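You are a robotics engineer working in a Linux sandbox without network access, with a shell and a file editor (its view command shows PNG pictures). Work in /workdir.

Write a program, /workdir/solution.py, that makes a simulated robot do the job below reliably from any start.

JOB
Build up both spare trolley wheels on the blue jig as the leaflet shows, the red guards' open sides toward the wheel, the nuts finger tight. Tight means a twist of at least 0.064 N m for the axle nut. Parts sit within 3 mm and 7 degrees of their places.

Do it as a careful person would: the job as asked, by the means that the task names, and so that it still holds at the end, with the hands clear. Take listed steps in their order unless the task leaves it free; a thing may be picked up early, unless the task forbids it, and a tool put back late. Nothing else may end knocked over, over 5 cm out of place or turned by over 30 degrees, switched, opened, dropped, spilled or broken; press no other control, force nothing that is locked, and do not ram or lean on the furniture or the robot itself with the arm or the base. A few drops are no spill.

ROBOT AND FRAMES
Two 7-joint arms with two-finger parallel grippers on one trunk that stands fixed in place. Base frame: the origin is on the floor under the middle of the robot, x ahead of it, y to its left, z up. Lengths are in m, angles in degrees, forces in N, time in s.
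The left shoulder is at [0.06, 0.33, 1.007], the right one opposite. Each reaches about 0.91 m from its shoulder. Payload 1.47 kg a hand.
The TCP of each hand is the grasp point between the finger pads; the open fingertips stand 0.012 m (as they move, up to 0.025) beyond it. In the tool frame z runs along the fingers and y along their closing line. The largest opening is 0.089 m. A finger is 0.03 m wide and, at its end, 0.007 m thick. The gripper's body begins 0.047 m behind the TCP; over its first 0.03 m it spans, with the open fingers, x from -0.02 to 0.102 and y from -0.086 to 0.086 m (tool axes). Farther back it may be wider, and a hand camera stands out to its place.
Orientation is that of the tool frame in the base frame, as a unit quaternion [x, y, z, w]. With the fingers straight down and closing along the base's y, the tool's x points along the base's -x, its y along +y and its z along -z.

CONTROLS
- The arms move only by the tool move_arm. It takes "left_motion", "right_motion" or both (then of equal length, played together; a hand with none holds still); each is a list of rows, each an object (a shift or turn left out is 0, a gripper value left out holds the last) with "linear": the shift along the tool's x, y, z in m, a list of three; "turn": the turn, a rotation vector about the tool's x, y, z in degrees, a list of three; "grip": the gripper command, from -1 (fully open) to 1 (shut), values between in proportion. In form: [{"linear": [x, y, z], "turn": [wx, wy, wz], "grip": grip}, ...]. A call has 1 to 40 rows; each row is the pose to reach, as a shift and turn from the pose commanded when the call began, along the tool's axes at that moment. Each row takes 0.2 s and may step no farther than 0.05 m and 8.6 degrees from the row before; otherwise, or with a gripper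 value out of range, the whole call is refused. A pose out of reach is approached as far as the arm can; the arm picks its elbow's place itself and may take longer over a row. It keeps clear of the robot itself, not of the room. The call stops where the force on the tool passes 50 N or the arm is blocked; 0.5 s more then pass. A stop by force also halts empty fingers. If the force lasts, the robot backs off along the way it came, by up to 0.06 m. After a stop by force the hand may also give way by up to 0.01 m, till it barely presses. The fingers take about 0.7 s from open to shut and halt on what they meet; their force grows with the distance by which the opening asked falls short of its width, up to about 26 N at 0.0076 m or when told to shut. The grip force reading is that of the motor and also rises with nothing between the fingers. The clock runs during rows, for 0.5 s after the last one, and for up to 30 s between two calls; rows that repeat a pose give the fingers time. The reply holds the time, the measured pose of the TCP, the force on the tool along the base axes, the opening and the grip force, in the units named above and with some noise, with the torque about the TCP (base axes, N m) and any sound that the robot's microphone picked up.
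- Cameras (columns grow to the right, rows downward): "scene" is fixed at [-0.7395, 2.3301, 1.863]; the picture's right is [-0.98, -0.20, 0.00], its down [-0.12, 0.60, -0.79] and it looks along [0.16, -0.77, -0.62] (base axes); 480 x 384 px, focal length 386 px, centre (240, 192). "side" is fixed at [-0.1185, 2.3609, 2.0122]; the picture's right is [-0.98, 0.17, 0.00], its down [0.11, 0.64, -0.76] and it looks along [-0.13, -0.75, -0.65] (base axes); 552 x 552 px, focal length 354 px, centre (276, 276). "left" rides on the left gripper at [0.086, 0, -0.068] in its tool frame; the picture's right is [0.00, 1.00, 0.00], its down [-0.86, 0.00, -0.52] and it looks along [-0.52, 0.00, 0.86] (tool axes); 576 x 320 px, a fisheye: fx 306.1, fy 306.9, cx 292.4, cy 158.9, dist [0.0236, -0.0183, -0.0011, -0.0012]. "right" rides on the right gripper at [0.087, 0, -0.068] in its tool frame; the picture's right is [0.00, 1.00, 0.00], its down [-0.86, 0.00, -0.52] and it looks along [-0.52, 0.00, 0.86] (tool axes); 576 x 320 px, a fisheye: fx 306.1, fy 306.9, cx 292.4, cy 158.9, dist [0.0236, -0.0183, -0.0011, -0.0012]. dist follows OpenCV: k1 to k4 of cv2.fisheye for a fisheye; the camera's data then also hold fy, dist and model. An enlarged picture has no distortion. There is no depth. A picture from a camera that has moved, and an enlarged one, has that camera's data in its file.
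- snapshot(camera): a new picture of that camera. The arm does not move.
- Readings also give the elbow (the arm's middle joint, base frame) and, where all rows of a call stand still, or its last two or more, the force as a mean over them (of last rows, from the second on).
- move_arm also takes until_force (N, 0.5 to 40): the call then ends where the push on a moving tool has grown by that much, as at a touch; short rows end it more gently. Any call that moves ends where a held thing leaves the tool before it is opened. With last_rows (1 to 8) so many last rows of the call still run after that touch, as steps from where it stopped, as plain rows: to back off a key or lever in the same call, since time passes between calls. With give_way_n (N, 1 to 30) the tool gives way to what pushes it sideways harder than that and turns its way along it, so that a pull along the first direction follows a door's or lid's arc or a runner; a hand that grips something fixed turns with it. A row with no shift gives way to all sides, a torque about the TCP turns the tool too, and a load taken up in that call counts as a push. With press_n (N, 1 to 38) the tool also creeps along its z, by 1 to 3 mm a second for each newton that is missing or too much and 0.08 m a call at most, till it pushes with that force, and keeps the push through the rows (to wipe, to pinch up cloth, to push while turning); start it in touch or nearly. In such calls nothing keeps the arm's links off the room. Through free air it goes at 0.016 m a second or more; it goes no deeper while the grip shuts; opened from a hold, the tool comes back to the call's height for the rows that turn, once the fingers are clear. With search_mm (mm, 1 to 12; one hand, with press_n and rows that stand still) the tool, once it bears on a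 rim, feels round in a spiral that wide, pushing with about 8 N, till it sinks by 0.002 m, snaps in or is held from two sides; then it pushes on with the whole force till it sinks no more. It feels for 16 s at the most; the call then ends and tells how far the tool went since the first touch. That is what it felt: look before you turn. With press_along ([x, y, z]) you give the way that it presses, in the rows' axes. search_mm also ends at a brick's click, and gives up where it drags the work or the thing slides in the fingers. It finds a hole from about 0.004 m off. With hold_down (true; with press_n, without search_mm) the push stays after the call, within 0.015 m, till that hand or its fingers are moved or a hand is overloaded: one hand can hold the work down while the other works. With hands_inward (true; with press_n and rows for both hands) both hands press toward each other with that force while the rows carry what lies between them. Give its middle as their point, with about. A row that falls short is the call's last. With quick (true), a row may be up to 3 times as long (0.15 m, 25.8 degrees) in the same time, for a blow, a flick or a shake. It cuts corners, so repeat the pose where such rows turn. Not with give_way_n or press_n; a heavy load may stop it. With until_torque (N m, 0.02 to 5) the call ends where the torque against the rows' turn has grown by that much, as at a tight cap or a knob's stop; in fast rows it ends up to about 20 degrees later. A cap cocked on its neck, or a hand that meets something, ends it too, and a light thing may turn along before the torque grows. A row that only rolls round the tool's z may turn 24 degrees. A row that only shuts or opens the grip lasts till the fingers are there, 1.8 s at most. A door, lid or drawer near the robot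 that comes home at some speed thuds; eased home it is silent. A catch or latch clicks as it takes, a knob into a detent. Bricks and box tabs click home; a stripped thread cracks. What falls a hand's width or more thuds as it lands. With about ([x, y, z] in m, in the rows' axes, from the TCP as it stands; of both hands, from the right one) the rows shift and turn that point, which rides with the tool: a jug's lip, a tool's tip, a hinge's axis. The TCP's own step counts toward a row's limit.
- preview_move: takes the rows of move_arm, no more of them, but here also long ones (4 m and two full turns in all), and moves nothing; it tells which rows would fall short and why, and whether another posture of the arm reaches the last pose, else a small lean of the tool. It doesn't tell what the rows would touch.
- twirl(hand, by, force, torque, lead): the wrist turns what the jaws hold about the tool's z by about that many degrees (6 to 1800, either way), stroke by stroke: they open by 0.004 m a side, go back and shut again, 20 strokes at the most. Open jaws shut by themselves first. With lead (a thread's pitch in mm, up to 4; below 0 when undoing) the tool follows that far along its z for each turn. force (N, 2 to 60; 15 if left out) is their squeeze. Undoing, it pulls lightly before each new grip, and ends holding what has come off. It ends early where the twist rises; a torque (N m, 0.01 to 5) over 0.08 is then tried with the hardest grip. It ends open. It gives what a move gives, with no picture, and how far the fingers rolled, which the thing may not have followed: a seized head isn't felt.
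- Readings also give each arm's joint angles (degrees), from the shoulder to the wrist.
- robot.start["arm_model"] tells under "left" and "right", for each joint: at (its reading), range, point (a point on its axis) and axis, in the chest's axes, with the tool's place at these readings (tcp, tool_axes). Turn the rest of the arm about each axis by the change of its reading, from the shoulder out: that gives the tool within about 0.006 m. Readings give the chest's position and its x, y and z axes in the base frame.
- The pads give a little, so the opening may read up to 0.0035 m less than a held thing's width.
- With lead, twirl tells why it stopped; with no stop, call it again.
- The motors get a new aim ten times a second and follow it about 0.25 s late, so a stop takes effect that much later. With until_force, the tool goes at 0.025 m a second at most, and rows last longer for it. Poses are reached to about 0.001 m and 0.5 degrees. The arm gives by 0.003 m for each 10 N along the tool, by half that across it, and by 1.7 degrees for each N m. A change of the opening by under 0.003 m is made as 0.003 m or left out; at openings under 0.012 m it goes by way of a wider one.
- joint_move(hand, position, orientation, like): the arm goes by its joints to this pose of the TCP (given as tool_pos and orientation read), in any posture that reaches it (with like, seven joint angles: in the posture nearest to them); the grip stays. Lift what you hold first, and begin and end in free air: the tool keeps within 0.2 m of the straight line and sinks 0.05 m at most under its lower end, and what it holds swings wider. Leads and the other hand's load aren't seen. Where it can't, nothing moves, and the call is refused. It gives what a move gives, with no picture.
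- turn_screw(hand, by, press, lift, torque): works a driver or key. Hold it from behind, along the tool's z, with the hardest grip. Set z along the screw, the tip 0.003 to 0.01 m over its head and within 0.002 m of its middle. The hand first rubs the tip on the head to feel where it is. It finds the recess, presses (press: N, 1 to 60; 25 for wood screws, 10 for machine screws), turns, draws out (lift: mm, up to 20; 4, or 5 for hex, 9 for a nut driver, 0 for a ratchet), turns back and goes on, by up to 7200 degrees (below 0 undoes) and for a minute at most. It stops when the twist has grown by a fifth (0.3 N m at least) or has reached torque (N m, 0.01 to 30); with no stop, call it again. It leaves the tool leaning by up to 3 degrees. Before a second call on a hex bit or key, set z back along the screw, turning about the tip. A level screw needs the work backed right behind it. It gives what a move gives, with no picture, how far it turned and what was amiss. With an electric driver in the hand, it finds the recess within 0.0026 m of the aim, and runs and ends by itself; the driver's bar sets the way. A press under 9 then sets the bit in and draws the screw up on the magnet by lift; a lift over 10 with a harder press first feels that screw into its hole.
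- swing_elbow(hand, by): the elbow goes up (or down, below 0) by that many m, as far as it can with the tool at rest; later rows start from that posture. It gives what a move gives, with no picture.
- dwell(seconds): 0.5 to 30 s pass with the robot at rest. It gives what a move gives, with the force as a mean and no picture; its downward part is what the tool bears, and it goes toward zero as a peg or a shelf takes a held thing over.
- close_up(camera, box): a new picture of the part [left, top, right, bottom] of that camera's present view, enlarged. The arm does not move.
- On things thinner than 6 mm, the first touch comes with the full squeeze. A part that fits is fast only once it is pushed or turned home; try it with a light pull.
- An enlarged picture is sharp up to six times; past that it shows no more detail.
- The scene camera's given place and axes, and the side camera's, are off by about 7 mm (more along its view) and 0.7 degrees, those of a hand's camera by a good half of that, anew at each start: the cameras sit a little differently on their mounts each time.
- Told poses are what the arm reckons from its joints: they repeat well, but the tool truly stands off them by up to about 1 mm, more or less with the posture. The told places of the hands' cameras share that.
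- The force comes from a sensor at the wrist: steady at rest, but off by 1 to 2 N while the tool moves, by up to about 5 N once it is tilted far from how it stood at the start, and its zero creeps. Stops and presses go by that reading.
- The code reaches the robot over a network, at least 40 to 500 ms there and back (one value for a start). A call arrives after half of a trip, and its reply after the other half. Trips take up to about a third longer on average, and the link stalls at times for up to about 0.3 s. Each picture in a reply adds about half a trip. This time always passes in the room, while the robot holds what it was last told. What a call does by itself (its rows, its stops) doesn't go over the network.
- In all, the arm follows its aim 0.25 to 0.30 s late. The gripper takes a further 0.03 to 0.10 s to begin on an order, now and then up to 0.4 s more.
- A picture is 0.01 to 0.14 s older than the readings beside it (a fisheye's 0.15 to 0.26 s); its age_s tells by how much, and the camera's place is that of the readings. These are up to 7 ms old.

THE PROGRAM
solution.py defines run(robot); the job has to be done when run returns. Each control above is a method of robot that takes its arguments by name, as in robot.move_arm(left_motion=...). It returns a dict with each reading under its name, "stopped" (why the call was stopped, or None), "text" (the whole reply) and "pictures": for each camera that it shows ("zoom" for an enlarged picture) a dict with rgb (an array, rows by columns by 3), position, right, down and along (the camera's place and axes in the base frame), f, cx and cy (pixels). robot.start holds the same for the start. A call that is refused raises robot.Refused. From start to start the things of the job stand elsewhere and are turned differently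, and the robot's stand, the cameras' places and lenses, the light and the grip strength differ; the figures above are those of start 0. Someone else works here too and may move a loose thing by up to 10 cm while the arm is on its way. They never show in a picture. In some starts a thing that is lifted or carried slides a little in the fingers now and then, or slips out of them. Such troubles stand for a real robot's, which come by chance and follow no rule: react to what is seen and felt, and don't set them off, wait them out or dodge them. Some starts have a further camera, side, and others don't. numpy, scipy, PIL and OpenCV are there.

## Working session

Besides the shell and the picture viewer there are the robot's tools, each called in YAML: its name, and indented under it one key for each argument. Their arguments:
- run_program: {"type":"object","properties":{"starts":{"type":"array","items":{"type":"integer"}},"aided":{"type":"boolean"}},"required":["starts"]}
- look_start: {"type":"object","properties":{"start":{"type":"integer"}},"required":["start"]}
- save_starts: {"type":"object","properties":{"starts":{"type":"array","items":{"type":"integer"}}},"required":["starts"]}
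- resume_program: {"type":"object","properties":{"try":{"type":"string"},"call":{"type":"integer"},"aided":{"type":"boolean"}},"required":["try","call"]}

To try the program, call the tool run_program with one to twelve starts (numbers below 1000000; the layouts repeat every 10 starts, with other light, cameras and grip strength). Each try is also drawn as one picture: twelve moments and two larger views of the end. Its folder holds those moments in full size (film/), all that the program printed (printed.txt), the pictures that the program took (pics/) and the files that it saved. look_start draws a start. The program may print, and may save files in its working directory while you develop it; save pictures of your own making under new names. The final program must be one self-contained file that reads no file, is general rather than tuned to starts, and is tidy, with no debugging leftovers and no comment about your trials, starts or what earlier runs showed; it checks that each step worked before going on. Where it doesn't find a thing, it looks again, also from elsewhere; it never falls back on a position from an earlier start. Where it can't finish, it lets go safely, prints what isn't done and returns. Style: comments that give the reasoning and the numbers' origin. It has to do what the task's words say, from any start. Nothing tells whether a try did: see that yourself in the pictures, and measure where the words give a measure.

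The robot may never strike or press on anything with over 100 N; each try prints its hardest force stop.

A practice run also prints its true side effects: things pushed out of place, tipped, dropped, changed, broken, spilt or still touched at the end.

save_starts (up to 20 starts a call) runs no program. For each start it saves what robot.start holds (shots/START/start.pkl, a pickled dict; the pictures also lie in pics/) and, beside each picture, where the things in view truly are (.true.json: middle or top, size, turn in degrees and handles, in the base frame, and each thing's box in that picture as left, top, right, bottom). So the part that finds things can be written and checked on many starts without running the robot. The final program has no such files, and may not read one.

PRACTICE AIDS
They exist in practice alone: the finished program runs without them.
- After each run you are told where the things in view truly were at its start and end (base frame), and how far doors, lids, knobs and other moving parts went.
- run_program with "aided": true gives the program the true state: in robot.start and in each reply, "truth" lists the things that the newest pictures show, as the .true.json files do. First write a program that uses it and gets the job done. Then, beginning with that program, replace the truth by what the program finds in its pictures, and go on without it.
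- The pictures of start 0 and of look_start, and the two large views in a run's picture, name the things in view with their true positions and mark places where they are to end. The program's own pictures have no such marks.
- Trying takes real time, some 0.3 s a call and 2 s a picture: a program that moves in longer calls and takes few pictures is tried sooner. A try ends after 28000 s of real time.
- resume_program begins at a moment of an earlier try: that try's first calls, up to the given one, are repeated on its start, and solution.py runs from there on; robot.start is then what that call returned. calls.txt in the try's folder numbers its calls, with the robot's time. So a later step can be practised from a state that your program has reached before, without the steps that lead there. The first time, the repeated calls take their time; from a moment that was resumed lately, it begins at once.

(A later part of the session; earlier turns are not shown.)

```bash
cd /workdir; cat src/f_grasp.py; wc solution.py
```

```text
# ---------------------------------------------------------------- taking and carrying

# The leaflet's steps.  Lengths: the width that is gripped; how far below the part's top the fingertips go; its seat
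# over the bolt's foot; and how far over that it may be let go, where the fingers can't follow it down.
Step = collections.namedtuple("Step", "name shape width depth seat fall")
STEPS = [Step(name, shape, *np.array(lengths) * MM) for name, shape, *lengths in (
    ("bolt", BOLT, 8, 19, 0, 0.5),
    ("lower guard", GUARD_UP, 51.5, 7.5, 5, 20),
    ("lower bearing", BEARING, 22, 5, 8, 24),
    ("spacer", SPACER, 12.4, 7.5, 15, 22),
    ("wheel", WHEEL, 29, 6.5, 8, 8),  # by its hub: the tyre is wider than the jaws open
    ("upper bearing", BEARING, 22, 4.5, 25, 10),
    ("upper guard", GUARD_DOWN, 51.5, 7, 26, 7.5),
    ("nut", NUT, 13, 4.5, 35.3, 5))]
SOCKET_DEPTH = 0.0042
PLAY = 0.009  # the fingers pass a part with half of this to spare on each side
DIP = 1.5 * MM  # a leaning finger's corner goes this much lower than the point that it grips with
LYING = 55  # degrees of tilt from which a part counts as lying on its side
FAR = 0.875  # up to this far from a shoulder, in plan, a wheel's hub can be gripped
LOW = 0.033  # a part is carried this high over the bench: just over the others on their pegs

# The hand's pose on the part, and where that takes the part's foot with which axes of the hand.
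Grasp = collections.namedtuple("Grasp", "arm place axes goal goal_axes onto_jig")


def bolt_foot(socket):
    return socket.top - UP * SOCKET_DEPTH


def grip_places(step, part, axes):
    """Places of the TCP at which a hand with these axes has the part between its pads, the firmest first."""
    def on_axis(share):
        return part.top - part.axes[:, 2] * share * step.depth

    if part.tilt > LYING:  # the fingers' lower corners have to get under its widest line
        corner = finger_corner(step.width) * [np.sign(axes[2, 0]) or 1, 1, 1]
        return [on_axis(share) - way_out(axes) * under * MM - axes @ corner
                for under in (5, 4, 3, 2.2) for share in (0.75, 1.2, 0.4)]
    slope = axes[:, 0] @ part.axes[:, 2]
    edge = finger_corner(step.width) * [np.sign(slope) * max(0, 1 - DIP / 0.015 / max(abs(slope), 1e-3)), 1, 1]
    return [on_axis(share) - axes @ edge for share in (1, 0.8)]


class Handler(Bench):
    """Takes parts and carries them."""

    def __init__(self, robot):
        super().__init__(robot)
        self.held = None  # the part in the hand: arm, step, and its pose in the tool frame
        self.stray = None  # the place of a part that fell, or is not as it was seen
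        self.missed = []  # the hand's axes in the grasps that failed in this step

    # -- planning

    def clearance(self, step, place, axes, but=None):
        """How much lower the hand could be, shut on the part or opened."""
        points = np.vstack([hand_points(step.width + play) for play in (MM, PLAY)]) @ axes.T + place
        return min(self.headroom(points, but=but), (points[:, 2] - self.ground.under(points)).min())

    def can_take(self, arm, step, part, place, axes):
        points, rim = hand_points(step.width + PLAY) @ axes.T + place, part.hull[:24]
        sunk = max(0, (self.ground.under(rim) - rim[:, 2]).min())  # then the map or the first look is wrong
        way_in = points + way_out(axes) * np.arange(0, 0.04, 0.004)[:, None, None]
        return ((points[:, 2] - self.ground.under(points)).min() > -sunk and self.off_wall(arm, place, axes, points) > 0
                and all(self.headroom(stage, but=part) > 0 for stage in way_in[::4])
                and not part.contains(way_in).any())

    def goals(self, step, part, socket):
        """Where to take a part: the hand's leans and turns that suit, and the height that it may be let go from.

        If no one grasp gets it onto the jig, it is stood in a handier place, or first laid there lengthwise."""
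        shape, spot, turns = step.shape, self.free_spot(step.shape), (0, 30, -30, 60, -60, 90, -90)
        # A nut is turned about the tool's axis, and under a steep lean a bolt tips in the fingers as it goes in.
        leans = range(1, 5) if shape is NUT else range(0, 46 if shape is BOLT else 63, 2)
        yield Fit(shape, bolt_foot(socket) + UP * step.seat, socket.axes), leans, turns[:3], step.fall, True
        yield Fit(shape, spot), range(-40, 63, 2), turns, 0.003 if shape is BOLT else 0.013, False
        if part.tilt > LYING:  # to stand it up, the wrist has to be on its top's side: best toward the robot
            swing = wrap(180 - np.degrees(np.arctan2(part.axes[1, 2], part.axes[0, 2])))
            lying = part.moved(spot - at_height(part.middle, part.hull[:, 2].min()), rot_z(swing))
            better = [turn for turn in turns if abs(turn) < abs(swing) - 20 or apart(part.middle, spot) > 0.03]
            yield lying, [*range(-150, -29, 4), *range(30, 151, 4)], better, 0.003, False

    def ways(self, step, part, leans, like):
        """Arms and axes to take a part with, the least awkward first; failed closing directions come late."""
        ways, spins = [], range(0, 360, 5)
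        if step.shape is NUT:  # by its flats; lying on one of them, by its corners
            spins = range(0, 360, 30) if part.tilt > LYING else range(30, 360, 60)
        for spin, lean in itertools.product(spins, leans):
            axes = part.axes @ hand_axes(spin, lean)
            cost = sum(40 * (abs(axes[:, 1] @ tried[:, 1]) > 0.9) + 40 * alike(axes, tried) for tried in self.missed)
            ways += [(cost + arm.awkwardness(part.middle, axes), arm, axes) for arm in self.arms
                     if like is None or arm is like.arm and alike(axes, like.axes)]
        return [(arm, axes) for cost, arm, axes in sorted(ways, key=lambda way: way[0]) if cost < np.inf]

    def end_axes(self, arm, goal, held, turn, onto_jig):
        """The hand's axes that have a held part at its goal, turned by so much from the plainest ones."""
        axes = goal.axes @ held.axes.T
        if goal.tilt > LYING:
            return rot_z(turn) @ axes
        if onto_jig and held.shape is NUT:  # one degree of lean gives the reach to the farther socket
            return hand_axes(arm.heading_to(goal.place) + turn, 1)
        swing = arm.heading_to(goal.place) + turn - arm.heading_of(goal.place, axes)
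        if onto_jig and held.shape is BOLT:  # its head fits the socket six ways
            swing -= wrap(swing, 60)
        return rot_z(swing) @ axes

    def plan(self, step, part, socket, like=None):
        """The first grasp that the arm can reach at both ends, with the hand clear of everything else."""
        for goal, leans, turns, fall, onto_jig in self.goals(step, part, socket):
            spare = 0.002 if onto_jig and step.shape is NUT else 0.01
            for arm, axes in self.ways(step, part, leans, like):
                for place in grip_places(step, part, axes):
                    if not (arm.reaches(place, axes) and self.can_take(arm, step, part, place, axes)):
                        continue
                    held = part.into(place, axes)
                    for turn in turns:
                        end_axes = self.end_axes(arm, goal, held, turn, onto_jig)
                        end = goal.middle - end_axes @ held.middle
                        if (arm.reaches(end, end_axes, spare) and arm.awkwardness(end, end_axes) < np.inf
                                and self.clearance(step, end, end_axes, part) > -fall):
                            print('   plan', arm.side, 'turn %.0f lean %.0f awk %.0f; end turn %.0f lean %.0f' % (arm.heading_of(place, axes) - arm.heading_to(place), np.degrees(np.arcsin(axes[2, 0])), arm.awkwardness(place, axes), arm.heading_of(end, end_axes) - arm.heading_to(end), np.degrees(np.arcsin(end_axes[2, 0]))), 'jig' if onto_jig else 'lie' if goal.tilt > LYING else 'stand', (held.place * 1000).round(1))  # DEV
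                            return Grasp(arm, place, axes, end + end_axes @ held.place, end_axes, onto_jig)
        raise Trouble("there is no way to take it")

    # -- taking

    def cruise(self):
        """A height of the TCP at which the fingers pass over everything."""
        return max(CRUISE, *(thing.hull[:, 2].max() + 0.048 for thing in self.loose + self.fixed))

    def inspect(self, step, part, grasp):
        """Bring the open hand over a part that the sweep found, and measure it from two places on the way."""
        arm, axes, size = grasp.arm, grasp.axes, step.shape.size / 2
        over = grasp.place + UP * (step.depth + 0.012)
        aside = over + UP * 0.028 - 0.035 * forward(axes)
        aside += UP * max(0, 0.008 - self.clearance(step, aside, axes))
        arm.travel(aside, axes, self.cruise(), grip=grip_for(step.width + PLAY))
        first = arm.close_view(part.middle, size + 0.016)
        seen = locate(first, variants(part, range(-9, 16, 3), (-10, 0, 10), part.middle - first.place), 0.014,
                      (0.02, 0.004, 0))
        dbg(first, [seen], 'first')  # DEV
        if seen.support > LIKELY:
            over += seen.place - part.place
            arm.go((at_height(over, arm.aim[2]), axes), (over, axes))
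            second = arm.close_view(seen.middle, size + 0.008)
            seen = locate(second, variants(seen, range(-4, 5, 2), along=seen.middle - first.place), 0.003,
                          (0.005, 0.004, 0))
            dbg(second, [seen], 'second')  # DEV
            if seen.support > LIKELY:
                return refine([first, second], seen, (0.003, 0.003, 0))
        self.mistaken.append(part)
        raise Trouble("it is not as it was seen")

    def draw_nearer(self, arm, wheel):
        """Hook a wheel that is out of reach in the groove round its hub, and draw it toward the shoulder.

        The fingertips reach farthest at a lean of 60 degrees.  They only touch: a push would tip the wheel up."""
        heading = arm.heading_to(wheel.middle)
        axes, back = hand_axes(heading, 60), -rot_z(heading)[:, 0]
        pull = back * (apart(wheel.middle, arm.shoulder) - FAR + 0.02)
        self.stray = wheel.middle + pull
        self.make_way_for(arm).rest()
        arm.travel(wheel.top + 0.025 * back + 0.006 * UP - axes @ finger_corner(0), axes, self.cruise(), grip=1)
        if arm.lower(0.016, 3):
            arm.shift(pull, step=0.005, rest=0, until_force=15)
        arm.rise(self.cruise())

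    def take(self, step, part, socket, measured):
        """Close the fingers on a part.  Until that has worked, it counts as astray."""
        self.stray = part.middle
        grasp = self.plan(step, part, socket)
        arm = self.make_way_for(grasp.arm)
        arm.rest()
        if not measured:
            part = self.inspect(step, part, grasp)
            dbg(None, [part], 'both', False)  # DEV
            grasp = self.plan(step, part, socket, grasp)
        self.missed.append(grasp.axes)
        lowest = (hand_points(step.width + PLAY) @ grasp.axes[2]).min() + grasp.place[2]
        over = grasp.place + way_out(grasp.axes) * (part.hull[:, 2].max() + 0.003 - lowest) / way_out(grasp.axes)[2]
        height = max(self.cruise(), over[2]) if measured else arm.aim[2]
        arm.travel(over, grasp.axes, height, grip=grip_for(step.width + PLAY), rest=0)
        arm.go((grasp.place, grasp.axes), step=2.5 * MM, rest=0, until_force=6)
        if np.linalg.norm(arm.place - grasp.place) > 2.5 * MM:
            raise Trouble("the fingers met something on their way down")
        arm.shut()
        if not -0.0035 < arm.opening - step.width < 0.0025:
            arm.set_fingers(step.width + PLAY)
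            self.mistaken.append(part)
            raise Trouble("the fingers did not close on it")
        held = part.into(arm.place, arm.axes)
        self.held, self.stray = (arm, step, held.moved(np.array([0, -held.middle[1], 0]))), None
        self.missed.pop()
        if not measured and part.place[2] > self.ground.level + BOARD + 0.001:
            self.fixed.append(Fit(peg_for(step.shape), at_height(part.place, self.ground.level + BOARD)))
        return grasp

    # -- carrying

    def in_hand(self):
        """Look at the held part, which may have slid, and return its pose in the tool frame."""
        arm, step, held = self.held
        if arm.opening < step.width - 0.0035:
            raise Slipped("it slipped out of the fingers")
        guess = held.out_of(arm.place, arm.axes)
        view = arm.close_view(guess.middle, step.shape.size / 2 + 0.01)
        fit = locate(view, [guess], 0.003, (0.002, 0.0007, 2))
        dbg(view, [fit], 'held')  # DEV
        if fit.support < SURE:
            tilted = [guess.moved(turn=rot(arm.axes[:, 1] * np.radians(tilt))) for tilt in range(-30, 31, 6)]
            guesses = [raised for guess in tilted for raised in variants(guess, range(-12, 7, 3))]
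            slid = locate(view, guesses, 0.01, (0.005, 0.002, 4))
            dbg(view, [slid], 'held_wide')  # DEV
            fit = slid if slid.support > SURE else fit
        if fit.support > LIKELY:
            print('   slid', ((fit.middle - guess.middle) @ arm.axes * 1000).round(2), Rotation.from_matrix(arm.axes.T @ fit.axes @ guess.axes.T @ arm.axes).as_rotvec(degrees=True).round(1))  # DEV
            self.held = arm, step, fit.into(arm.place, arm.axes)
        return self.held[2]

    def carry(self, foot, axes, **options):
        """Take the held part's foot to this place at 0.1 m/s, low and by a safe route, 8 mm over all on the way."""
        arm, step, held = self.held
        goal = foot - axes @ held.place
        load = np.vstack([hand_points(step.width), held.hull, held.carry(held.shape.filling)])
        way = self.route(arm, arm.aim + arm.aim_axes @ held.middle, goal + axes @ held.middle, step.shape.radius)
        swing = Rotation.from_matrix(axes @ arm.aim_axes.T).magnitude()
        count = int(max(len(way) / 1.5, np.degrees(swing) / 7)) + 1
        way = np.stack([np.interp(np.linspace(0, len(way) - 1, count + 1), range(len(way)), x) for x in way.T], 1)
        places, turns = [], arm.turns_to(goal, axes, count)
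        for spot, turned in zip(way, turns):
            points = load @ turned.T
            place = at_height(spot - turned @ held.middle, self.ground.level + LOW - points[:, 2].min())
            place[1] -= min(0, self.off_wall(arm, place, turned, points + place))
            too_far = max(0, 0.005 - arm.spare_reach(place + UP * 0.04, turned))
            place -= unit(at_height(place - arm.shoulder, 0)) * too_far
            places.append(place + UP * max(0, 0.008 - self.headroom(points + place, 0.01)))
        places = np.array(places)
        places[:, 2] = ndimage.maximum_filter1d(places[:, 2], 3)
        try:
            arm.go(*zip(places, turns), (at_height(goal, max(goal[2], places[-1, 2])), axes), (goal, axes),
                   step=0.022, far=True, **options)
        except Slipped:  # the arm stops some 30 mm farther on
            self.stray = way[max(0, apart(places, arm.place).argmin() - 2)]
            raise

    def lift(self):
        """Draw the held part off its peg, the bolt or the socket; a move aside before that would drag them."""
        arm, step, held = self.held
        sunk = -self.headroom(held.out_of(arm.aim, arm.aim_axes).carry(step.shape.filling), 0.002)
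        if arm.shift(way_out(arm.aim_axes) * max(0.014, sunk + 0.008), step=0.005, rest=0, until_force=15):
            raise Trouble("it does not come off")

    def let_go(self):
        arm, step, held = self.held
        self.held = None
        arm.set_fingers(step.width + PLAY)
        return held.out_of(arm.place, arm.axes)

    def put_down(self, foot, axes):
        """Lower the part onto the bench until it or a finger touches; it is the first choice from then on."""
        arm = self.held[0]
        self.carry(foot + UP * 0.022, axes, rest=0)
        arm.lower(0.034, 4)
        part = self.let_go()
        self.loose.append(part.moved(UP * (self.ground.level - part.hull[:, 2].min())))
        self.loose[-1].support = 1.0
        arm.rise(self.cruise())
  1872  12676 102467 solution.py
```

```bash
cd /workdir; cat src/g_job.py
```

```text
# ---------------------------------------------------------------- the job

TWIST = 0.1  # N m: half as much again as the 0.064 that the job asks for
THREAD = 1.25  # mm, the pitch of M8
SHORT = 0.068  # so far short of the bolt, the camera looks almost straight down on it, past even a wheel


class Job(Handler):
    def __init__(self, robot):
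        super().__init__(robot)
        self.robot = robot
        self.sockets = {}
        self.to_do = [(step, side) for step in STEPS for side in ("left", "right")]
        self.lost = {}  # where a part of each shape last went astray

    def find_jig(self):
        """Both sockets, each as the arm on its side finds it in calibrating its camera there."""
        def pair():
            """They stand 0.13 m apart.  Wheels are sought as well, since a hub alone may pass for a socket."""
            return next((sorted(two, key=lambda socket: -socket.place[1])
                         for two in itertools.combinations(self.found(SOCKET), 2)
                         if abs(apart(two[0].place, two[1].place) - 0.13) < 0.012), None)

        while self.search([WHEEL, SOCKET], np.array([0.62, -0.06, BENCH]), pair):
            sockets = {}
            for arm, socket in zip(self.arms, pair()):
                try:
                    sockets[arm.side] = self.make_way_for(arm).calibrate(socket)
                except Trouble:
                    print('RES false socket', socket.place)  # DEV
                    self.loose.remove(socket)
                    self.mistaken.append(socket)
                    arm.mount_error = np.zeros(6)
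                    arm.rest()
            if len(sockets) == 2:
                return sockets
        raise Fatal("the jig was not found")

    def prepare(self):
        """Find the jig, bring both arms' heights to agree on it, and look the bench over."""
        for arm in self.arms:
            arm.rest(first_move=True)
        sockets = self.find_jig()
        for arm in self.arms:
            arm.bias = UP * (sockets[arm.side].top[2] - np.mean([socket.top[2] for socket in sockets.values()]))
            arm.restart_aim()
            self.sockets[arm.side] = sockets[arm.side].moved(-arm.bias)
        self.loose, self.fixed, self.mistaken = [], list(self.sockets.values()), []
        self.ground = Ground(self.fixed)
        for _ in self.sweep(PARTS, np.array([0.6, -0.5, BENCH])):
            pass
        for part in self.loose: print('   loose', NAMES[part.shape], (part.place * 1000).round(), round(part.support, 2))  # DEV
        dbg_ground(self)  # DEV

    def find(self, step, socket):
        """A part for this step, and whether its pose is exact.  One gone astray comes first: it may be in the way."""
        shape, wanted = step.shape, {step.shape for step, _ in self.to_do}
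        if self.stray is not None:
            self.lost[shape], self.stray = self.stray, None
            if part := self.hunt(shape, self.lost[shape], TILE):
                return part, True
        near = self.lost.get(shape, socket.place)
        while self.search([shape for shape in PARTS if shape in wanted], near, lambda: self.found(shape)):
            rough = self.found(shape)[0]
            self.loose.remove(rough)
            if rough.tilt < LYING:
                return rough, False
            if part := self.hunt(shape, rough.middle, 0):
                return part, True
            self.mistaken.append(rough)
        if part := self.hunt(shape, near, 1.0):
            return part, True
        raise Fatal("it was not found")

    # -- fitting

    def find_axis(self, arm, step, socket):
        """The place of the bolt's foot, and the socket's turn, as this arm sees them from where it is.

        The jig is not fixed to the bench: the socket, with all that is on it, is kept up to date by this."""
        guess = socket if step.shape is BOLT else Fit(BOLT_END, bolt_foot(socket))
        for reach, least in ((0.004, LIKELY), (0.02, SURE)):
            view = arm.close_view(guess.top, guess.shape.radius + reach + 0.002)
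            fit = locate(view, [guess], reach, (reach, 0.0003, 0))
            dbg(view, [fit], 'axis')  # DEV
            if fit.support > least:
                shift = at_height(fit.place - socket.place, 0)
                for thing in [thing for thing in self.fixed if apart(thing.place, socket.place) < MM]:
                    thing.place = thing.place + shift
                return bolt_foot(socket), fit.yaw
        raise Trouble("its place on the jig can't be seen")

    def square_up(self, axes):
        """The axes nearest to these in which the held part stands upright."""
        part = self.held[2].out_of(0.0, axes)
        return axes if part.tilt < 2 else rot(unit(np.cross(part.axes[:, 2], UP)) * np.radians(part.tilt)) @ axes

    def bring_over(self, socket, axes):
        """Bring the held part 4 mm over its place, by the look of both; returns the place of the bolt's foot."""
        arm, step, _ = self.held
        mouth = SOCKET_DEPTH if step.shape is BOLT else BOLT.height
        self.carry(bolt_foot(socket) + UP * (mouth + 0.009) - SHORT * forward(axes), axes)
        foot, yaw = self.find_axis(arm, step, socket)
        held = self.in_hand()
        if step.shape is not NUT:
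            axes = self.square_up(axes)
        elif held.out_of(0.0, axes).tilt > 7:
            raise Trouble("it is askew in the fingers")
        if step.shape is BOLT:
            axes = rot_z(wrap(yaw - held.out_of(0.0, axes).yaw, 60)) @ axes
        place = foot + UP * mouth - axes @ held.place
        arm.go((at_height(arm.aim, place[2] + 0.009), axes), (place + UP * 0.009, axes), (place + UP * 0.004, axes),
               step=0.02, rest=1)
        print('   off', ((arm.place + arm.axes @ held.place - foot) * 1000).round(2))  # DEV
        if apart(arm.place, place) > 2 * MM:
            raise Trouble("the arm fell short")
        return foot

    def slide_on(self, socket, axes):
        """Lower the held part onto its place as far as the fingers can go along; True if it went."""
        arm, step, _ = self.held
        foot = self.bring_over(socket, axes)

        def proud():
            return (arm.place + arm.axes @ self.held[2].place - foot)[2] - step.seat

        def to_go():
            return min(proud(), self.clearance(step, arm.place, arm.axes))

        def is_on():
            return to_go() < 1.5 * MM or proud() < step.fall

        for push in (lambda: arm.lower(to_go(), 6), lambda: arm.lower(to_go(), 12), lambda: is_on() or arm.feel_in()):
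            if to_go() > 1.2 * MM and push() and not is_on():
                self.in_hand()  # it may have slid in the fingers as it was stopped
            print('   off', ((arm.place + arm.axes @ self.held[2].place - foot) * 1000).round(2), 'to go', round(to_go() * 1000, 1))  # DEV
        if is_on():
            return True
        self.lift()
        return False

    def grip_nut(self, arm, place, axes):
        """Shut the fingers on the nut; returns the twist that the wrist read while they were open."""
        arm.go((place, axes), grip=grip_for(NUT.size + PLAY))
        zero = arm.read("torque")[2]
        arm.shut()
        if arm.opening < NUT.size - 0.0035:
            raise Trouble("it fell off the bolt")
        return zero

    def tighten(self, arm):
        """Start the held nut on the thread and run it down, some 1600 degrees, until it bears TWIST.

        Between twirls the hand goes back to the bolt's axis and feels for the guard, to grip the nut's full height."""
        self.stray = arm.place  # from now on it may have caught the thread, and must not be lifted
        if not arm.lower(0.012, 3, 0.7 * MM):
            raise Trouble("it does not meet the bolt")
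        axis, axes = arm.place, arm.axes
        arm.twirl(300, THREAD)
        for _ in range(6):
            arm.go((at_height(axis, arm.aim[2] + MM), axes), grip=grip_for(NUT.size + PLAY))
            if not arm.lower(0.014, 3):
                raise Trouble("the guard under it can't be felt")
            low = at_height(axis, arm.place[2] + 1.3 * MM)
            arm.shift(UP * 0.004, rest=1)
            self.grip_nut(arm, low, axes)
            if arm.twirl(720, 0.1):
                zero = self.grip_nut(arm, low, arm.aim_axes)
                for _ in range(10):  # on a tight nut, each such step adds some 0.02 N m
                    arm.go((arm.aim, arm.aim_axes @ rot_z(1.5)))
                    print('   twist', arm.read("torque")[2] - zero)  # DEV
                    if arm.read("torque")[2] - zero >= TWIST:
                        return
                arm.set_fingers(NUT.size + PLAY)
        raise Trouble("it does not get tight")

    # -- checking

    def proud_by(self, arm, step, socket):
        """How far the part is seen to stand over its seat, from two places; None if it can't be made out.

        Such heights are off by a millimetre or so, but alike for the bolt's tip, which serves as a gauge."""
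        foot, axes = bolt_foot(socket), hand_axes(arm.heading_to(socket.place), arm.least_lean(socket.top))
        part, gauge = Fit(step.shape, foot + UP * step.seat, socket.axes), Fit(BOLT_END, foot)
        if step.shape is BOLT:  # its head is sunk out of sight
            part, gauge = gauge, socket
        arm.rise(CRUISE)
        views = []
        for back in (0.0, 0.057):
            arm.travel(at_height(foot, CRUISE) - back * forward(axes), axes, grip=-1)
            views.append(arm.close_view(foot + UP * 0.025, max(step.shape.radius + 0.014, 0.032)))

        def rise_of(guess, rises):
            pairs = [[locate(view, variants(guess, [rise], range(0, 60, 10)), 0.002, (0.002, 0.002, 1))
                      for view in views] for rise in rises]
            fits = max(pairs, key=lambda pair: min(fit.support for fit in pair))
            place, miss = crossing(views, [fit.top for fit in fits])
            for view, fit in zip(views, fits): dbg(view, [fit], 'seat')  # DEV
            print('   seat', NAMES[guess.shape], ((place - guess.top) * 1000).round(2), round(miss * 1000, 2), [round(f.support, 2) for f in fits])  # DEV
            return (place - guess.top)[2] if min(fit.support for fit in fits) > LIKELY and miss < 1.5 * MM else None

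        error = 0.0 if step.shape is NUT else rise_of(gauge, [0]) or 0.0
        for view in views:
            view.blind += self.shanks()
        rise = rise_of(part, (0, 3, 6, 10))
        return None if rise is None else rise - error

    def press(self, step, socket):
        """Push a part home with a finger on either side of the bolt; returns its felt height over its seat."""
        arm, opening = self.make_way_for(self.right), 0.011
        axes = hand_axes(arm.heading_to(socket.place), 1)
        over = UP * (BOLT.height + 0.006) - axes[:, 2] * finger_length(opening)
        arm.travel(bolt_foot(socket) + over - SHORT * forward(axes), axes, grip=grip_for(opening))
        foot, _ = self.find_axis(arm, step, socket)
        arm.go((foot + over, axes))
        top = step.seat + (0.003 if step.shape is GUARD_UP else step.shape.height)  # that guard's boss
        arm.lower(BOLT.height + 0.012 - top, 12)
        proud = (arm.place + arm.axes @ finger_corner(opening) - foot)[2] - top
        print('RES press', step.name, round(proud * 1000, 1), arm.read('force'))  # DEV
        arm.rise(CRUISE)
        return proud

    def seated(self, arm, step, socket):
        """Whether the part is in its place, by sight or else by touch.  A bearing often needs that push."""
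        proud = self.proud_by(arm, step, socket)
        if step.shape is BOLT:
            return proud is not None and abs(proud) < 2.5 * MM
        if step.shape in (SPACER, NUT):  # too narrow to press on, but the fingers have felt them go on
            return proud is None or proud < 3 * MM
        # Without the part, the fingers would come down at least 3 mm lower.
        return proud is not None and abs(proud) < 0.9 * MM or -2.2 * MM < self.press(step, socket) < 1.5 * MM

    # -- the steps

    def attempt(self, step, socket):
        """One go at a step; True if it is done, False if the part has only got to a better place."""
        part, measured = self.find(step, socket)
        on_axis = apart(part.middle, socket.place) < 3 * MM and part.tilt < 20
        if on_axis and step.shape is not NUT and self.seated(self.make_way_for(self.right), step, socket):
            return True
        nearest = min(self.arms, key=lambda arm: apart(part.middle, arm.shoulder))
        if measured and step.shape is WHEEL and apart(part.middle, nearest.shoulder) > FAR:
            self.draw_nearer(nearest, part)
            return False
        grasp = self.take(step, part, socket, measured)
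        arm = grasp.arm
        # A nut on the bolt may have caught the thread, and would lift the whole stack.
        if not (on_axis and step.shape is NUT):
            self.lift()
            if not grasp.onto_jig:
                self.put_down(grasp.goal, grasp.goal_axes)
                return False
            if step.shape is NUT:
                self.bring_over(socket, grasp.goal_axes)
            elif not any(self.slide_on(socket, grasp.goal_axes) for _ in range(3)):
                raise Trouble("it does not go on")
        if step.shape is NUT:
            self.tighten(arm)
        self.let_go()
        self.stray = socket.place
        if not any(self.seated(arm, step, socket) for _ in range(2)):
            # What has gone onto the bolt can't be anywhere else, and a second one must not go on top.
            raise (Trouble if step.shape in (BOLT, NUT) else Fatal)("it is not in its place")
        self.stray = None
        return True

    def recover(self, trouble):
        """Empty the hand and raise it over whatever may have fallen, so that the step can begin anew."""
        if self.held and self.stray is None and not isinstance(trouble, Slipped):
            arm, step, _ = self.held
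            spot, axes = self.free_spot(step.shape), self.square_up(arm.aim_axes)
            with contextlib.suppress(Trouble):
                self.lift()
                self.put_down(spot, rot_z(arm.heading_to(spot) - arm.heading_of(spot, axes)) @ axes)
        if self.held:
            part = self.let_go()
            self.stray = part.middle if self.stray is None else self.stray
        for arm in self.arms:
            if not arm.at_rest:
                with contextlib.suppress(Trouble):
                    arm.rise(self.ground.level + 0.16)

    def build(self):
        while self.to_do:
            step, side = self.to_do[0]
            dbg_save(self)  # DEV
            self.missed, troubles = [], []
            for _ in range(10):
                print('STEP', step.name, side)  # DEV
                try:
                    if self.attempt(step, self.sockets[side]):
                        break
                except Fatal:
                    raise
                except Trouble as trouble:
                    print('RES trouble', step.name, side, trouble, self.robot.n)  # DEV
                    troubles.append(str(trouble))
                    self.recover(trouble)
            else:
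                raise Fatal("; ".join(dict.fromkeys(troubles)))
            self.fixed.append(Fit(step.shape, bolt_foot(self.sockets[side]) + UP * step.seat, self.sockets[side].axes))
            self.to_do.pop(0)
            if all(later.shape is not step.shape for later, _ in self.to_do):  # further finds of it were false
                self.loose = [part for part in self.loose if part.shape is not step.shape]


def run(robot):
    job = Job(robot)
    try:
        job.prepare()
        job.build()
        print("Done: both wheels are built up and their nuts are tight.")
    except Trouble as trouble:
        print(f"Not done: {', '.join(f'{side} {step.name}' for step, side in job.to_do)}.  At the first: {trouble}.")
        with contextlib.suppress(Trouble):
            job.recover(trouble)
    for arm in job.arms:
        with contextlib.suppress(Trouble):
            arm.rest()
```

```bash
cd /workdir; cat src/e_plan.py; cat scratch/dev.py
```

```text
# ---------------------------------------------------------------- the bench

WALL_GAP = 0.04  # from the bench's right edge to the wall beside it (felt with the hand)
BOARD, JIG, SOCKET_TOP = 0.010, 0.014, 0.0243  # heights over the bench
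PIXEL = 2 * MM
CELL = 0.04  # a sweep tries each shape once in each such square; an enlarged picture holds 3 by 3 of them
LEVELS = (0, 9, 18)  # mm over the bench: parts stand on it, on the boards or on their pegs
TILE = 0.09  # a hunt takes a pair of pictures of each such square


def way_to(area):
    """How far each pixel of a map lies from an area."""
    return ndimage.distance_transform_edt(~area) * PIXEL if area.any() else np.full(area.shape, np.inf)


def room_in(area):
    return way_to(~area)


def cheapest_way(cost, start, goal):
    """The cells of a map (as flat indices) that lead from start to goal at the least cost."""
    index = np.arange(cost.size).reshape(cost.shape)
    pairs = [(index[1:], index[:-1], 1), (index[:, 1:], index[:, :-1], 1),
             (index[1:, 1:], index[:-1, :-1], 1.41), (index[1:, :-1], index[:-1, 1:], 1.41)]
    a, b, length = np.hstack([[a.ravel(), b.ravel(), np.full(a.size, length)] for a, b, length in pairs])
    a, b = a.astype(int), b.astype(int)
    graph = sparse.csr_matrix(((cost.flat[a] + cost.flat[b]) * length, (a, b)), (cost.size, cost.size))
    onward, way = dijkstra(graph, directed=False, indices=goal, return_predecessors=True)[1], [start]
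    while way[-1] != goal:
        way.append(onward[way[-1]])
    return way


class Ground:
    """A map of the bench, pieced together from wide pictures; rows run along x, columns along y."""

    def __init__(self, sockets=()):
        self.level = np.mean([socket.top[2] - SOCKET_TOP for socket in sockets]) if sockets else BENCH
        self.points = [0.44, -0.7, self.level] + np.moveaxis(np.mgrid[:320, :680, :1][..., 0], 0, -1) * PIXEL
        self.blue = self.top = self.jig = np.zeros(self.points.shape[:2], bool)
        self.height, self.wall = np.zeros(self.blue.shape), -np.inf
        if sockets:  # the jig is as blue as the bench: it measures 0.24 by 0.10 m round its sockets
            along = unit(sockets[0].place - sockets[1].place)
            off = self.points - (sockets[0].place + sockets[1].place) / 2
            self.jig = (abs(off @ along) < 0.12) & (abs(off @ np.cross(along, UP)) < 0.05)

    def blue_in(self, view, rise):
        """Where the picture shows the bare top, if all in it lay so high over the bench."""
        points = self.points + UP * rise
        seen = view.shows(points) & (abs(points - view.place - [0.04, 0, 0])[..., :2] < (0.24, 0.36)).all(-1)
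        hue = view.hue(points)  # the top is the bluest large thing in view, whatever the colour cast
        blue = seen & (hue > np.percentile(hue[seen & (points[..., 0] > 0.52)], 80) - 0.17)
        labels, _ = ndimage.label(ndimage.binary_opening(blue, np.ones((3, 3))))
        return labels == np.argmax([0, *np.bincount(labels.ravel())[1:]])

    def add(self, view):
        """Enter a wide picture; returns the hue of the bare top in it."""
        # What a board hides at the bench's level and also at that of its own top is just its footprint.
        bare = self.blue_in(view, 0)
        self.blue = self.blue | bare | self.blue_in(view, BOARD)
        # Things on the bench lie within the hull of the blue.  So does the leaflet at the back, beyond the
        # jig and the boards; unlike them it has no blue behind it.
        hull = cv2.convexHull(np.argwhere(self.blue)[:, ::-1].astype(np.int32))
        self.top = cv2.fillConvexPoly(np.zeros(self.blue.shape, np.uint8), hull, 1) > 0
        self.top &= (np.cumsum(self.blue[::-1], 0)[::-1] > 0) | (self.points[..., 0] < 0.8)
        covered = self.top & ~self.blue
        boards = covered & (way_to(room_in(covered) > 0.055) < 0.08)  # wider than a wheel; out to the corners
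        self.height = np.maximum(BOARD * boards, JIG * self.jig)
        self.off_top = way_to(self.top)
        self.wall = self.points[0, int(np.percentile(self.blue.argmax(1)[self.blue.any(1)], 20)), 1] - WALL_GAP
        return np.median(view.hue(self.points[bare]))

    def pixel_of(self, points):
        index = np.rint((points - self.points[0, 0])[..., :2] / PIXEL).astype(int)
        return tuple(np.clip(index, 0, np.array(self.blue.shape) - 1).T)

    def under(self, points):
        return self.level + self.height[self.pixel_of(points)]

    def near_top(self, point, within):
        """False for the floor, the next bench and the leaflet with its pictures of parts."""
        return self.off_top[self.pixel_of(point)] < within


class Bench:
    """The two arms, and what they have seen of the bench."""

    def __init__(self, robot):
        self.left, self.right = self.arms = Arm(robot, "left"), Arm(robot, "right")
        self.ground = Ground()
        self.loose = []  # parts still to be fitted
        self.fixed = []  # sockets, fitted parts and emptied pegs
        self.mistaken = []  # finds that a closer look did not bear out

    def make_way_for(self, arm):
        for other in self.arms:
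            if other is not arm:
                other.rest()
        return arm

    def found(self, shape):
        return sorted((part for part in self.loose if part.shape is shape), key=lambda part: -part.support)

    # -- the sweep, for upright parts

    def note(self, fit, view):
        """Keep a find, unless a thing with more edges to show for it lies on the same line of sight.

        A bearing's inner ring, for one, passes for a spacer."""
        def in_line(thing):
            return np.linalg.norm(np.cross(unit(fit.middle - view.place), thing.middle - fit.middle)) < 0.015

        if fit.support < SURE or not self.ground.near_top(fit.middle, fit.shape.radius + 0.005):
            return
        rivals = list(filter(in_line, self.loose))
        known = self.fixed + [find for find in self.mistaken if find.shape is fit.shape]
        if not any(map(in_line, known)) and all(fit.evidence > rival.evidence for rival in rivals):
            self.loose = [part for part in self.loose if part not in rivals] + [fit]
            dbg(view, [fit], 'find', False)  # DEV

    def scan(self, view, cell, shapes):
        ray = unit(cell - view.place)
        for shape in shapes:
            middle = view.on_level(view.project(cell), self.ground.level + shape.height / 2)
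            levels = LEVELS if shape.radius > 0.01 else LEVELS[1:2]  # a small part looks the same at all of them
            guesses = variants(Fit(shape, middle - UP * shape.height / 2), levels, range(0, 60, 15), ray)
            fit = locate(view, guesses, 0.6 * CELL, (0.03, 0.004, 0))
            # From straight above a nut has a bolt's outline, but it shows wood or the bench in its middle.
            if shape is not BOLT or BOLT.hues[0] < view.hue(fit.top) < BOLT.hues[1]:
                self.note(fit, view)

    def sweep(self, shapes, near, shift=0.0):
        """Look the bench over for these shapes, beginning round the point near; yields after each picture.

        From 0.36 m up, each lookout has two rows of three tiles in the part of the picture that the fingers
        leave clear.  With a shift, all is seen from elsewhere and under other glints."""
        def squares(middle, size, rows):
            return sorted((middle + size * np.array([x, y, 0]) for x in rows for y in (-1, 0, 1)),
                          key=lambda square: apart(square, near))

        shift = np.array([0.4 * shift, shift, self.ground.level])
        blocks = [(shift + [x, y, 0.015], shift + [eye, max(y, -0.32), 0.36], lean)
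                  for x, eye, lean in ((0.61, 0.64, 17), (0.85, 0.77, 31)) for y in (-0.42, -0.06, 0.3)]
        for middle, eye, lean in sorted(blocks, key=lambda block: apart(block[0], near)):
            arm, axes = self.make_way_for(self.left if eye[1] > 0.1 else self.right), hand_axes(0, lean)
            arm.travel(eye - axes @ arm.mount[0], axes, step=0.04, grip=-1)
            arm.blue += self.ground.add(arm.wide_view())
            self.right.wall = self.ground.wall
            for tile in squares(middle, 3 * CELL, (-0.5, 0.5)):
                cells = [cell for cell in squares(tile, CELL, (-1, 0, 1)) if self.ground.near_top(cell, CELL)]
                if cells:
                    view = arm.close_view(tile, 2 * CELL)
                    for cell in cells:
                        self.scan(view, cell, shapes)
                    if BOLT in shapes:
                        self.note(grey_stripe(view, tile, 1.5 * CELL), view)
                    yield

    def search(self, shapes, near, enough):
        """Sweep until enough() holds, from other lookouts if need be."""
        return enough() or any(enough() for shift in (0.05, 0.0) for _ in self.sweep(shapes, near, shift))

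    # -- the hunt, for a part that may lie any way

    def shanks(self):
        """Boxes within the bolts in the jig: they hide much of a small part that is on them."""
        return [(bolt.place + UP * 0.028, np.eye(3), np.array([3.5, 3.5, 14]) * MM)
                for bolt in self.fixed if bolt.shape is BOLT]

    def look_twice(self, spot, radius, back):
        """Enlarged pictures of what lies within radius of spot, from two places 0.14 m apart and 0.23 m up.

        The hand leans more the farther out it looks: near the robot, a lean would straighten the wrist.
        Near the wall it also turns toward it, which keeps the wrist and the forearm away."""
        arm, wall = self.make_way_for(self.left if spot[1] > 0 else self.right), self.ground.wall
        above = np.array([min(0.36 + spot[0] / 2, 0.8) - back, max(spot[1], wall + 0.2), self.ground.level + 0.23])
        heading, views = -30 * (spot[1] < wall + 0.27), []
        for eye in sorted((above + [0, aside, 0] for aside in (-0.07, 0.07)), key=lambda eye: apart(eye, arm.place)):
            axes = hand_axes(heading, 22 + np.degrees(np.arctan2((spot - eye) @ rot_z(heading)[:, 0], 0.22)))
            arm.travel(eye - axes @ arm.mount[0], axes, grip=-1)
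            views.append(arm.close_view(spot, radius))
            views[-1].blind += self.shanks()
        return views

    def lying_bolt(self, views, spot, reach):
        """A bolt on its side in two views.  Their lines of sight cross 7 to 12 mm over what it lies on."""
        fits = [grey_stripe(view, spot, reach) for view in views]
        place, miss = crossing(views, [fit.middle for fit in fits])
        seen, mapped = place[2] - 0.0095, self.ground.under(place)
        fit = fits[0].moved(at_height(place, (mapped if abs(seen - mapped) < 0.006 else seen) + 0.005) - fits[0].middle)
        fit.support = min(fit.support for fit in fits) * (miss < 0.004 and alike(fits[0].axes, fits[1].axes))
        return fit

    def could_lie(self, fit, views):
        """Of the right colour, and not off the bench, sunk into it, or where another thing or nothing was found."""
        filling = fit.carry(fit.shape.filling)
        failures = sum(find.shape is fit.shape and apart(find.middle, fit.middle) < 0.004 for find in self.mistaken)
        return (all(map(fit.has_its_colour, views)) and self.ground.near_top(fit.middle, 0.004)
                and filling[:, 2].min() > self.ground.level - 0.004 and failures < 3
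                and all(apart(fit.middle, part.middle) > min(part.shape.radius, 0.012) for part in self.loose)
                and all(thing.contains(filling).mean() < 0.2 for thing in self.loose + self.fixed))

    def recognise(self, views, shape, spot, most_tilt):
        """The best match in a pair of views, at any height up to that of a full stack."""
        if shape is BOLT and most_tilt:
            return self.lying_bolt(views, spot, TILE / 2 + 0.01)
        small = [view.shrunk(spot, 44 / shape.size) for view in views]
        heights = shape.radius / 2 + np.arange(0.003, 0.062, 0.016)
        middles = [Fit(shape, at_height(spot, self.ground.level + height - shape.height / 2)) for height in heights]
        spins = (0, 20, 40) if shape is NUT else (0,)
        guesses = [guess for fit in middles for guess in attitudes(fit, most_tilt, 15, spins)]
        roughs = []
        for rough in itertools.islice(match_pair(small, guesses, TILE / 2, 0.008), 1500):
            gaps = [np.linalg.norm(rough.middle - kept.middle) + np.linalg.norm(rough.top - kept.top)
                    for kept in roughs]
            if len(roughs) < 3 and min(gaps, default=1) > shape.size / 3 and self.could_lie(rough, views):
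                roughs.append(rough)
        fits = [settle_pair(views, rough) for rough in roughs]
        dbg(views[0], fits, 'tile')  # DEV
        return max((fit for fit in fits if self.could_lie(fit, views)), key=lambda fit: fit.support, default=middles[0])

    def hunt(self, shape, near, reach):
        """The exact pose of a part that is not among the known ones, in widening rings round near; or None."""
        steps = np.arange(-round(reach / TILE), round(reach / TILE) + 1) * TILE
        spots = [spot for spot in grid(near[0] + steps, near[1] + steps, [self.ground.level + 0.02])
                 if self.ground.near_top(spot, TILE / 2)]
        for spot, back in sorted(itertools.product(spots, (0.0, 0.04)), key=lambda way: apart(way[0], near) + way[1]):
            views = self.look_twice(spot, TILE / 2 + shape.size / 2 + 0.012, back)
            for most_tilt in (0, 90):
                fit = self.recognise(views, shape, spot, most_tilt)
                if fit.support > LIKELY:
                    close = self.look_twice(fit.middle, shape.size / 2 + 0.014, back)
                    lying = shape is BOLT and most_tilt
                    fit = self.lying_bolt(close, fit.middle, 0.012) if lying else settle_pair(close, fit)
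                    dbg(close[0], [fit], 'hunt')  # DEV
                    if fit.support > SURE and self.could_lie(fit, close):
                        # All but a bolt are alike at both ends, and are best taken with the top toward the robot.
                        away = shape is not BOLT and fit.axes[0, 2] > 0 and fit.tilt > 85
                        return fit.moved(turn=rot(unit(np.cross(fit.axes[:, 2], UP)) * np.pi * away))
        return None

    # -- room to move in

    def headroom(self, points, margin=0.0, but=None):
        """By how much these points clear the things under them; loose ones are known to some 4 mm only."""
        roofs = ([thing.roof(points, margin) for thing in self.fixed]
                 + [part.roof(points, margin + 0.004) + 0.002 for part in self.loose if part is not but])
        return (points[:, 2] - np.max(roofs, 0)).min()

    def off_wall(self, arm, place, axes, points):
        """The room left beside the wall; the forearm's end reaches 0.086 m round the wrist (felt on the wall)."""
        return min(points[:, 1].min(), arm.wrist(place, axes)[1] - 0.086) - self.ground.wall - 0.008

    def free_spot(self, shape):
        """A bare place for a part, as near as may be to where both arms work best."""
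        points = self.ground.points
        room = room_in(self.ground.blue & ~self.ground.jig)
        for thing in self.loose + self.fixed:
            room = np.minimum(room, apart(points, thing.middle) - thing.shape.size / 2)
        cost = apart(points, np.array([0.56, -0.12])) + 20 * np.maximum(shape.size / 2 + 0.03 - room, 0)
        return points.reshape(-1, 3)[cost.argmin()]

    def route(self, arm, start, goal, radius):
        """Points 10 mm apart that lead a part over ground where it would land flat and harm nothing, if it fell."""
        ground, coarse = self.ground, np.s_[::5, ::5]
        points, flat = ground.points[coarse], room_in(ndimage.laplace(ground.height) == 0)[coarse]
        cost = 1.0 + 8 * (flat < radius + 0.012)
        for thing in self.loose + self.fixed:
            gap, tall = apart(points, thing.middle) - thing.shape.radius - radius, thing.top[2] > ground.level + 0.035
            cost = np.maximum(cost, 30 * (gap < 0.025) if tall else 9 * (gap < 0.012))
        cost += 30 * (room_in(ground.top)[coarse] < radius + 0.015) + 10 * (points[..., 1] < ground.wall + 0.13)
        cost += 300 * (apart(points, arm.shoulder) > max(apart(start, arm.shoulder), apart(goal, arm.shoulder)) + 0.01)
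        cells = cheapest_way(cost, apart(points, start).argmin(), apart(points, goal).argmin())
        way = ndimage.uniform_filter1d(points.reshape(-1, 3)[cells], 3, axis=0, mode="nearest")
        return np.vstack([at_height(start, ground.level), way[1:-1], at_height(goal, ground.level)])

# ======== development hooks
import pickle as _pk, time as _time
np.set_printoptions(suppress=True,linewidth=200)
_n=[0]
_print=print
def print(*a,**k):
    with open("log.txt","a") as f: _print(*a,file=f)
    if a and str(a[0]).startswith(("RES","Not done","Done")): _print(*a)
NAMES={v:k for k,v in list(globals().items()) if isinstance(v,Shape)}
def dbg(view,items,name,save=True):
    im=view.rgb.copy() if save else None
    for f,col in zip(items,[(0,255,0),(255,0,255),(0,255,255),(255,255,0)]*5):
        print('   fit',name,NAMES[f.shape],(f.place*1000).round(2),'yaw %.1f tilt %.1f sup %.2f'%(f.yaw,f.tilt,f.support),'d%03d'%(_n[0]+1) if save else '')
        if not save: continue
        p,n=outline(view,f.shape,f.place,f.axes,6)
        for u,w in np.rint(view.project(p@f.axes.T+f.place)).astype(int): im[w:w+2,u:u+2]=col
    if save: _n[0]+=1; cv2.imwrite('d%03d_%s.jpg'%(_n[0],name),im[:,:,::-1])
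def dbg_ground(job):
    g=job.ground; im=np.zeros(g.blue.shape+(3,),np.uint8); im[g.top]=(90,90,90); im[g.blue]=(160,90,40); im[g.height==BOARD]=(60,160,200); im[g.jig]=(255,160,0)
    for t in job.loose+job.fixed:
        r,c=g.pixel_of(t.middle); cv2.circle(im,(int(c),int(r)),int(t.shape.radius/PIXEL)+1,(0,0,255) if t in job.loose else (0,255,0),1)
    c=int(g.pixel_of(np.array([0.5,g.wall,0]))[1]); im[:,c]=255
    cv2.imwrite('ground.png',im[::-1,::-1]); print('wall',g.wall,'level',g.level)
class _P(_pk.Pickler):
    def persistent_id(s,o):
        if isinstance(o,Shape): return NAMES.get(o) or next('peg '+NAMES[q] for q in PARTS if peg_for(q) is o)
        if isinstance(o,Step): return 'step %d'%[q.name for q in STEPS].index(o.name)
class _U(_pk.Unpickler):
    def persistent_load(s,n): return peg_for(globals()[n[4:]]) if n.startswith('peg ') else STEPS[int(n[5:])] if n.startswith('step ') else globals()[n]
    def find_class(s,m,n): return globals()[n] if n in('Fit','Ground') else super().find_class(m,n)
def _flat(x):
    if isinstance(x,Fit): return ('FIT',x.__dict__)
    if isinstance(x,list): return [_flat(y) for y in x]
    if isinstance(x,dict): return {k:_flat(v) for k,v in x.items()}
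    return x
def _unflat(x):
    if isinstance(x,tuple) and len(x)==2 and isinstance(x[0],str) and x[0]=='FIT':
        f=Fit(None,None); f.__dict__.update(x[1]); return f
    if isinstance(x,list): return [_unflat(y) for y in x]
    if isinstance(x,dict): return {k:_unflat(v) for k,v in x.items()}
    return x
def dbg_save(job):
    import gzip
    st={k:_flat(v) for k,v in job.__dict__.items() if k not in('robot','left','right','arms','ground','held')}
    st['_ground']={k:(v.astype(np.float32) if k=='off_top' else v) for k,v in job.ground.__dict__.items() if k!='points'}
    st['_arms']={a.side:(a.mount_error,a.at_rest,a.wall,a.blue,a.bias) for a in job.arms}
    with gzip.open('state_%d.pkl'%job.robot.n,'wb',1) as f: _P(f).dump(st)
def dbg_load(job,path):
    import gzip
    st=_U(gzip.open(path)).load(); g=st.pop('_ground'); a=st.pop('_arms'); job.__dict__.update(_unflat(st))
    job.ground=Ground(list(job.sockets.values())); job.ground.__dict__.update(g)
    for arm in job.arms: arm.mount_error,arm.at_rest,arm.wall,arm.blue,arm.bias=(*a[arm.side],np.zeros(3))[:5]; arm.restart_aim()
    job.sockets={k:next(t for t in job.fixed if t.shape is SOCKET and apart(t.place,v.place)<MM) for k,v in job.sockets.items()}
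class _Spy:
    def __init__(s,r):
        s._r=r; s.start=dict(r.start); s.Refused=r.Refused; s.n=0; s.seen=set(); s.t0=_time.time()
        if 'arm_model' not in s.start or 'left' not in s.start.get('pictures',{}):
            print('resumed',list(s.start)[:3])
            s.start.update(r.dwell(seconds=0.5))
            s.start['arm_model']={'left': {'at': [37.66, -6.27, -8.93, 121.41, -1.08, 64.76, -150.75], 'range': [[-175.0, 175.0], [-116.0, 118.0], [-175.0, 175.0], [-3.0, 181.0], [-175.0, 175.0], [-95.0, 178.0], [-175.0, 175.0]], 'point': [[0.06, 0.33, 0.0], [0.06, 0.33, 0.0], [0.0347, 0.3495, 0.2912], [0.0805, 0.3245, 0.2969], [0.3804, 0.1583, 0.2211], [0.3804, 0.1583, 0.2211], [0.4467, 0.1211, 0.1241]], 'axis': [[0.0, 0.0, -1.0], [0.611, 0.7916, 0.0], [0.0864, -0.0667, -0.994], [0.4814, 0.8763, -0.0169], [-0.7894, 0.4419, 0.4261], [0.4885, 0.8726, 0.0], [-0.0003, 0.0001, 1.0]], 'slides': [False, False, False, False, False, False, False], 'tcp': [0.4467, 0.1211, -0.0257], 'tool_axes': [[-1.0, -0.0001, -0.0003], [-0.0001, 1.0, -0.0001], [0.0003, -0.0001, -1.0]]}, 'right': {'at': [50.71, -13.0, -35.66, 119.8, -7.94, 71.03, -161.62], 'range': [[-175.0, 175.0], [-116.0, 118.0], [-175.0, 175.0], [-3.0, 181.0], [-175.0, 175.0], [-95.0, 178.0], [-175.0, 175.0]], 'point': [[0.06, -0.33, 0.0], [0.06, -0.33, 0.0], [0.0183, -0.381, 0.2855], [0.0683, -0.3682, 0.2951], [0.4027, -0.2685, 0.2561], [0.4027, -0.2685, 0.2561], [0.4747, -0.2445, 0.1591]], 'axis': [[0.0, 0.0, 1.0], [-0.774, 0.6332, 0.0], [-0.1425, -0.1741, 0.9744], [-0.2692, 0.9541, 0.1312], [0.8973, 0.2979, -0.3257], [-0.3149, 0.9491, 0.0006], [-0.0009, 0.0004, -1.0]], 'slides': [False, False, False, False, False, False, False], 'tcp': [0.4746, -0.2445, 0.0093], 'tool_axes': [[-1.0, 0.0004, 0.0009], [0.0004, 1.0, 0.0004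], [-0.0009, 0.0004, -1.0]]}}
            s.start['pictures']={h:r.snapshot(camera=h)['pictures'][h] for h in('left','right')}
            s.n=globals().get('RESUME',(0,-3))[1]+3
    def __getattr__(s,k):
        def call(**kw):
            if _time.time()-s.t0>globals().get('LIMIT',7800) or s.n>globals().get('CALLS',950): print('RES OUT OF TIME',s.n); raise SystemExit
            r=getattr(s._r,k)(**kw); s.n+=1
            for t in r.get('truth') or []:
                c=np.array(t['centre']); key=(t['name'],tuple(c.round(3)),round(t.get('tilt',0)))
                if key not in s.seen: s.seen.add(key); print('      truth',key[0],c,'tilt',key[2],'yaw',t.get('yaw'))
            if 't' in r:
                h=kw.get('hand') or ('left' if 'left_motion' in kw else 'right')
                opt={a:b for a,b in kw.items() if not a.endswith('_motion') and a not in('hand','position','orientation','like')}
                extra=[l for l in r['text'].split('\n') if not l.startswith(('t:','left_','right_','chest','right joints','left joints'))]
                if 'leant' in r['text']: print('RES LEANT',s.n,extra)
                print('#%d t%.0f %s %s %s'%(s.n,r['t'],k,h,opt or ''),r[h+'_tool_pos'],'F',r[h+'_force'],'op',r[h+'_opening'],'g',r[h+'_grasp_force'],'J',np.rint(r[h+'_joint angles']).astype(int),'E%.3f'%r[h+'_elbow'][1],' '.join(extra)[:260])
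            return r
        return call
if 'RESUME' in globals():
    Job.prepare=lambda job: dbg_load(job,'/workdir/runs/%s/state_%d.pkl'%RESUME)
_run=run
def run(robot):
    try: _run(_Spy(robot))
    except SystemExit: pass
```

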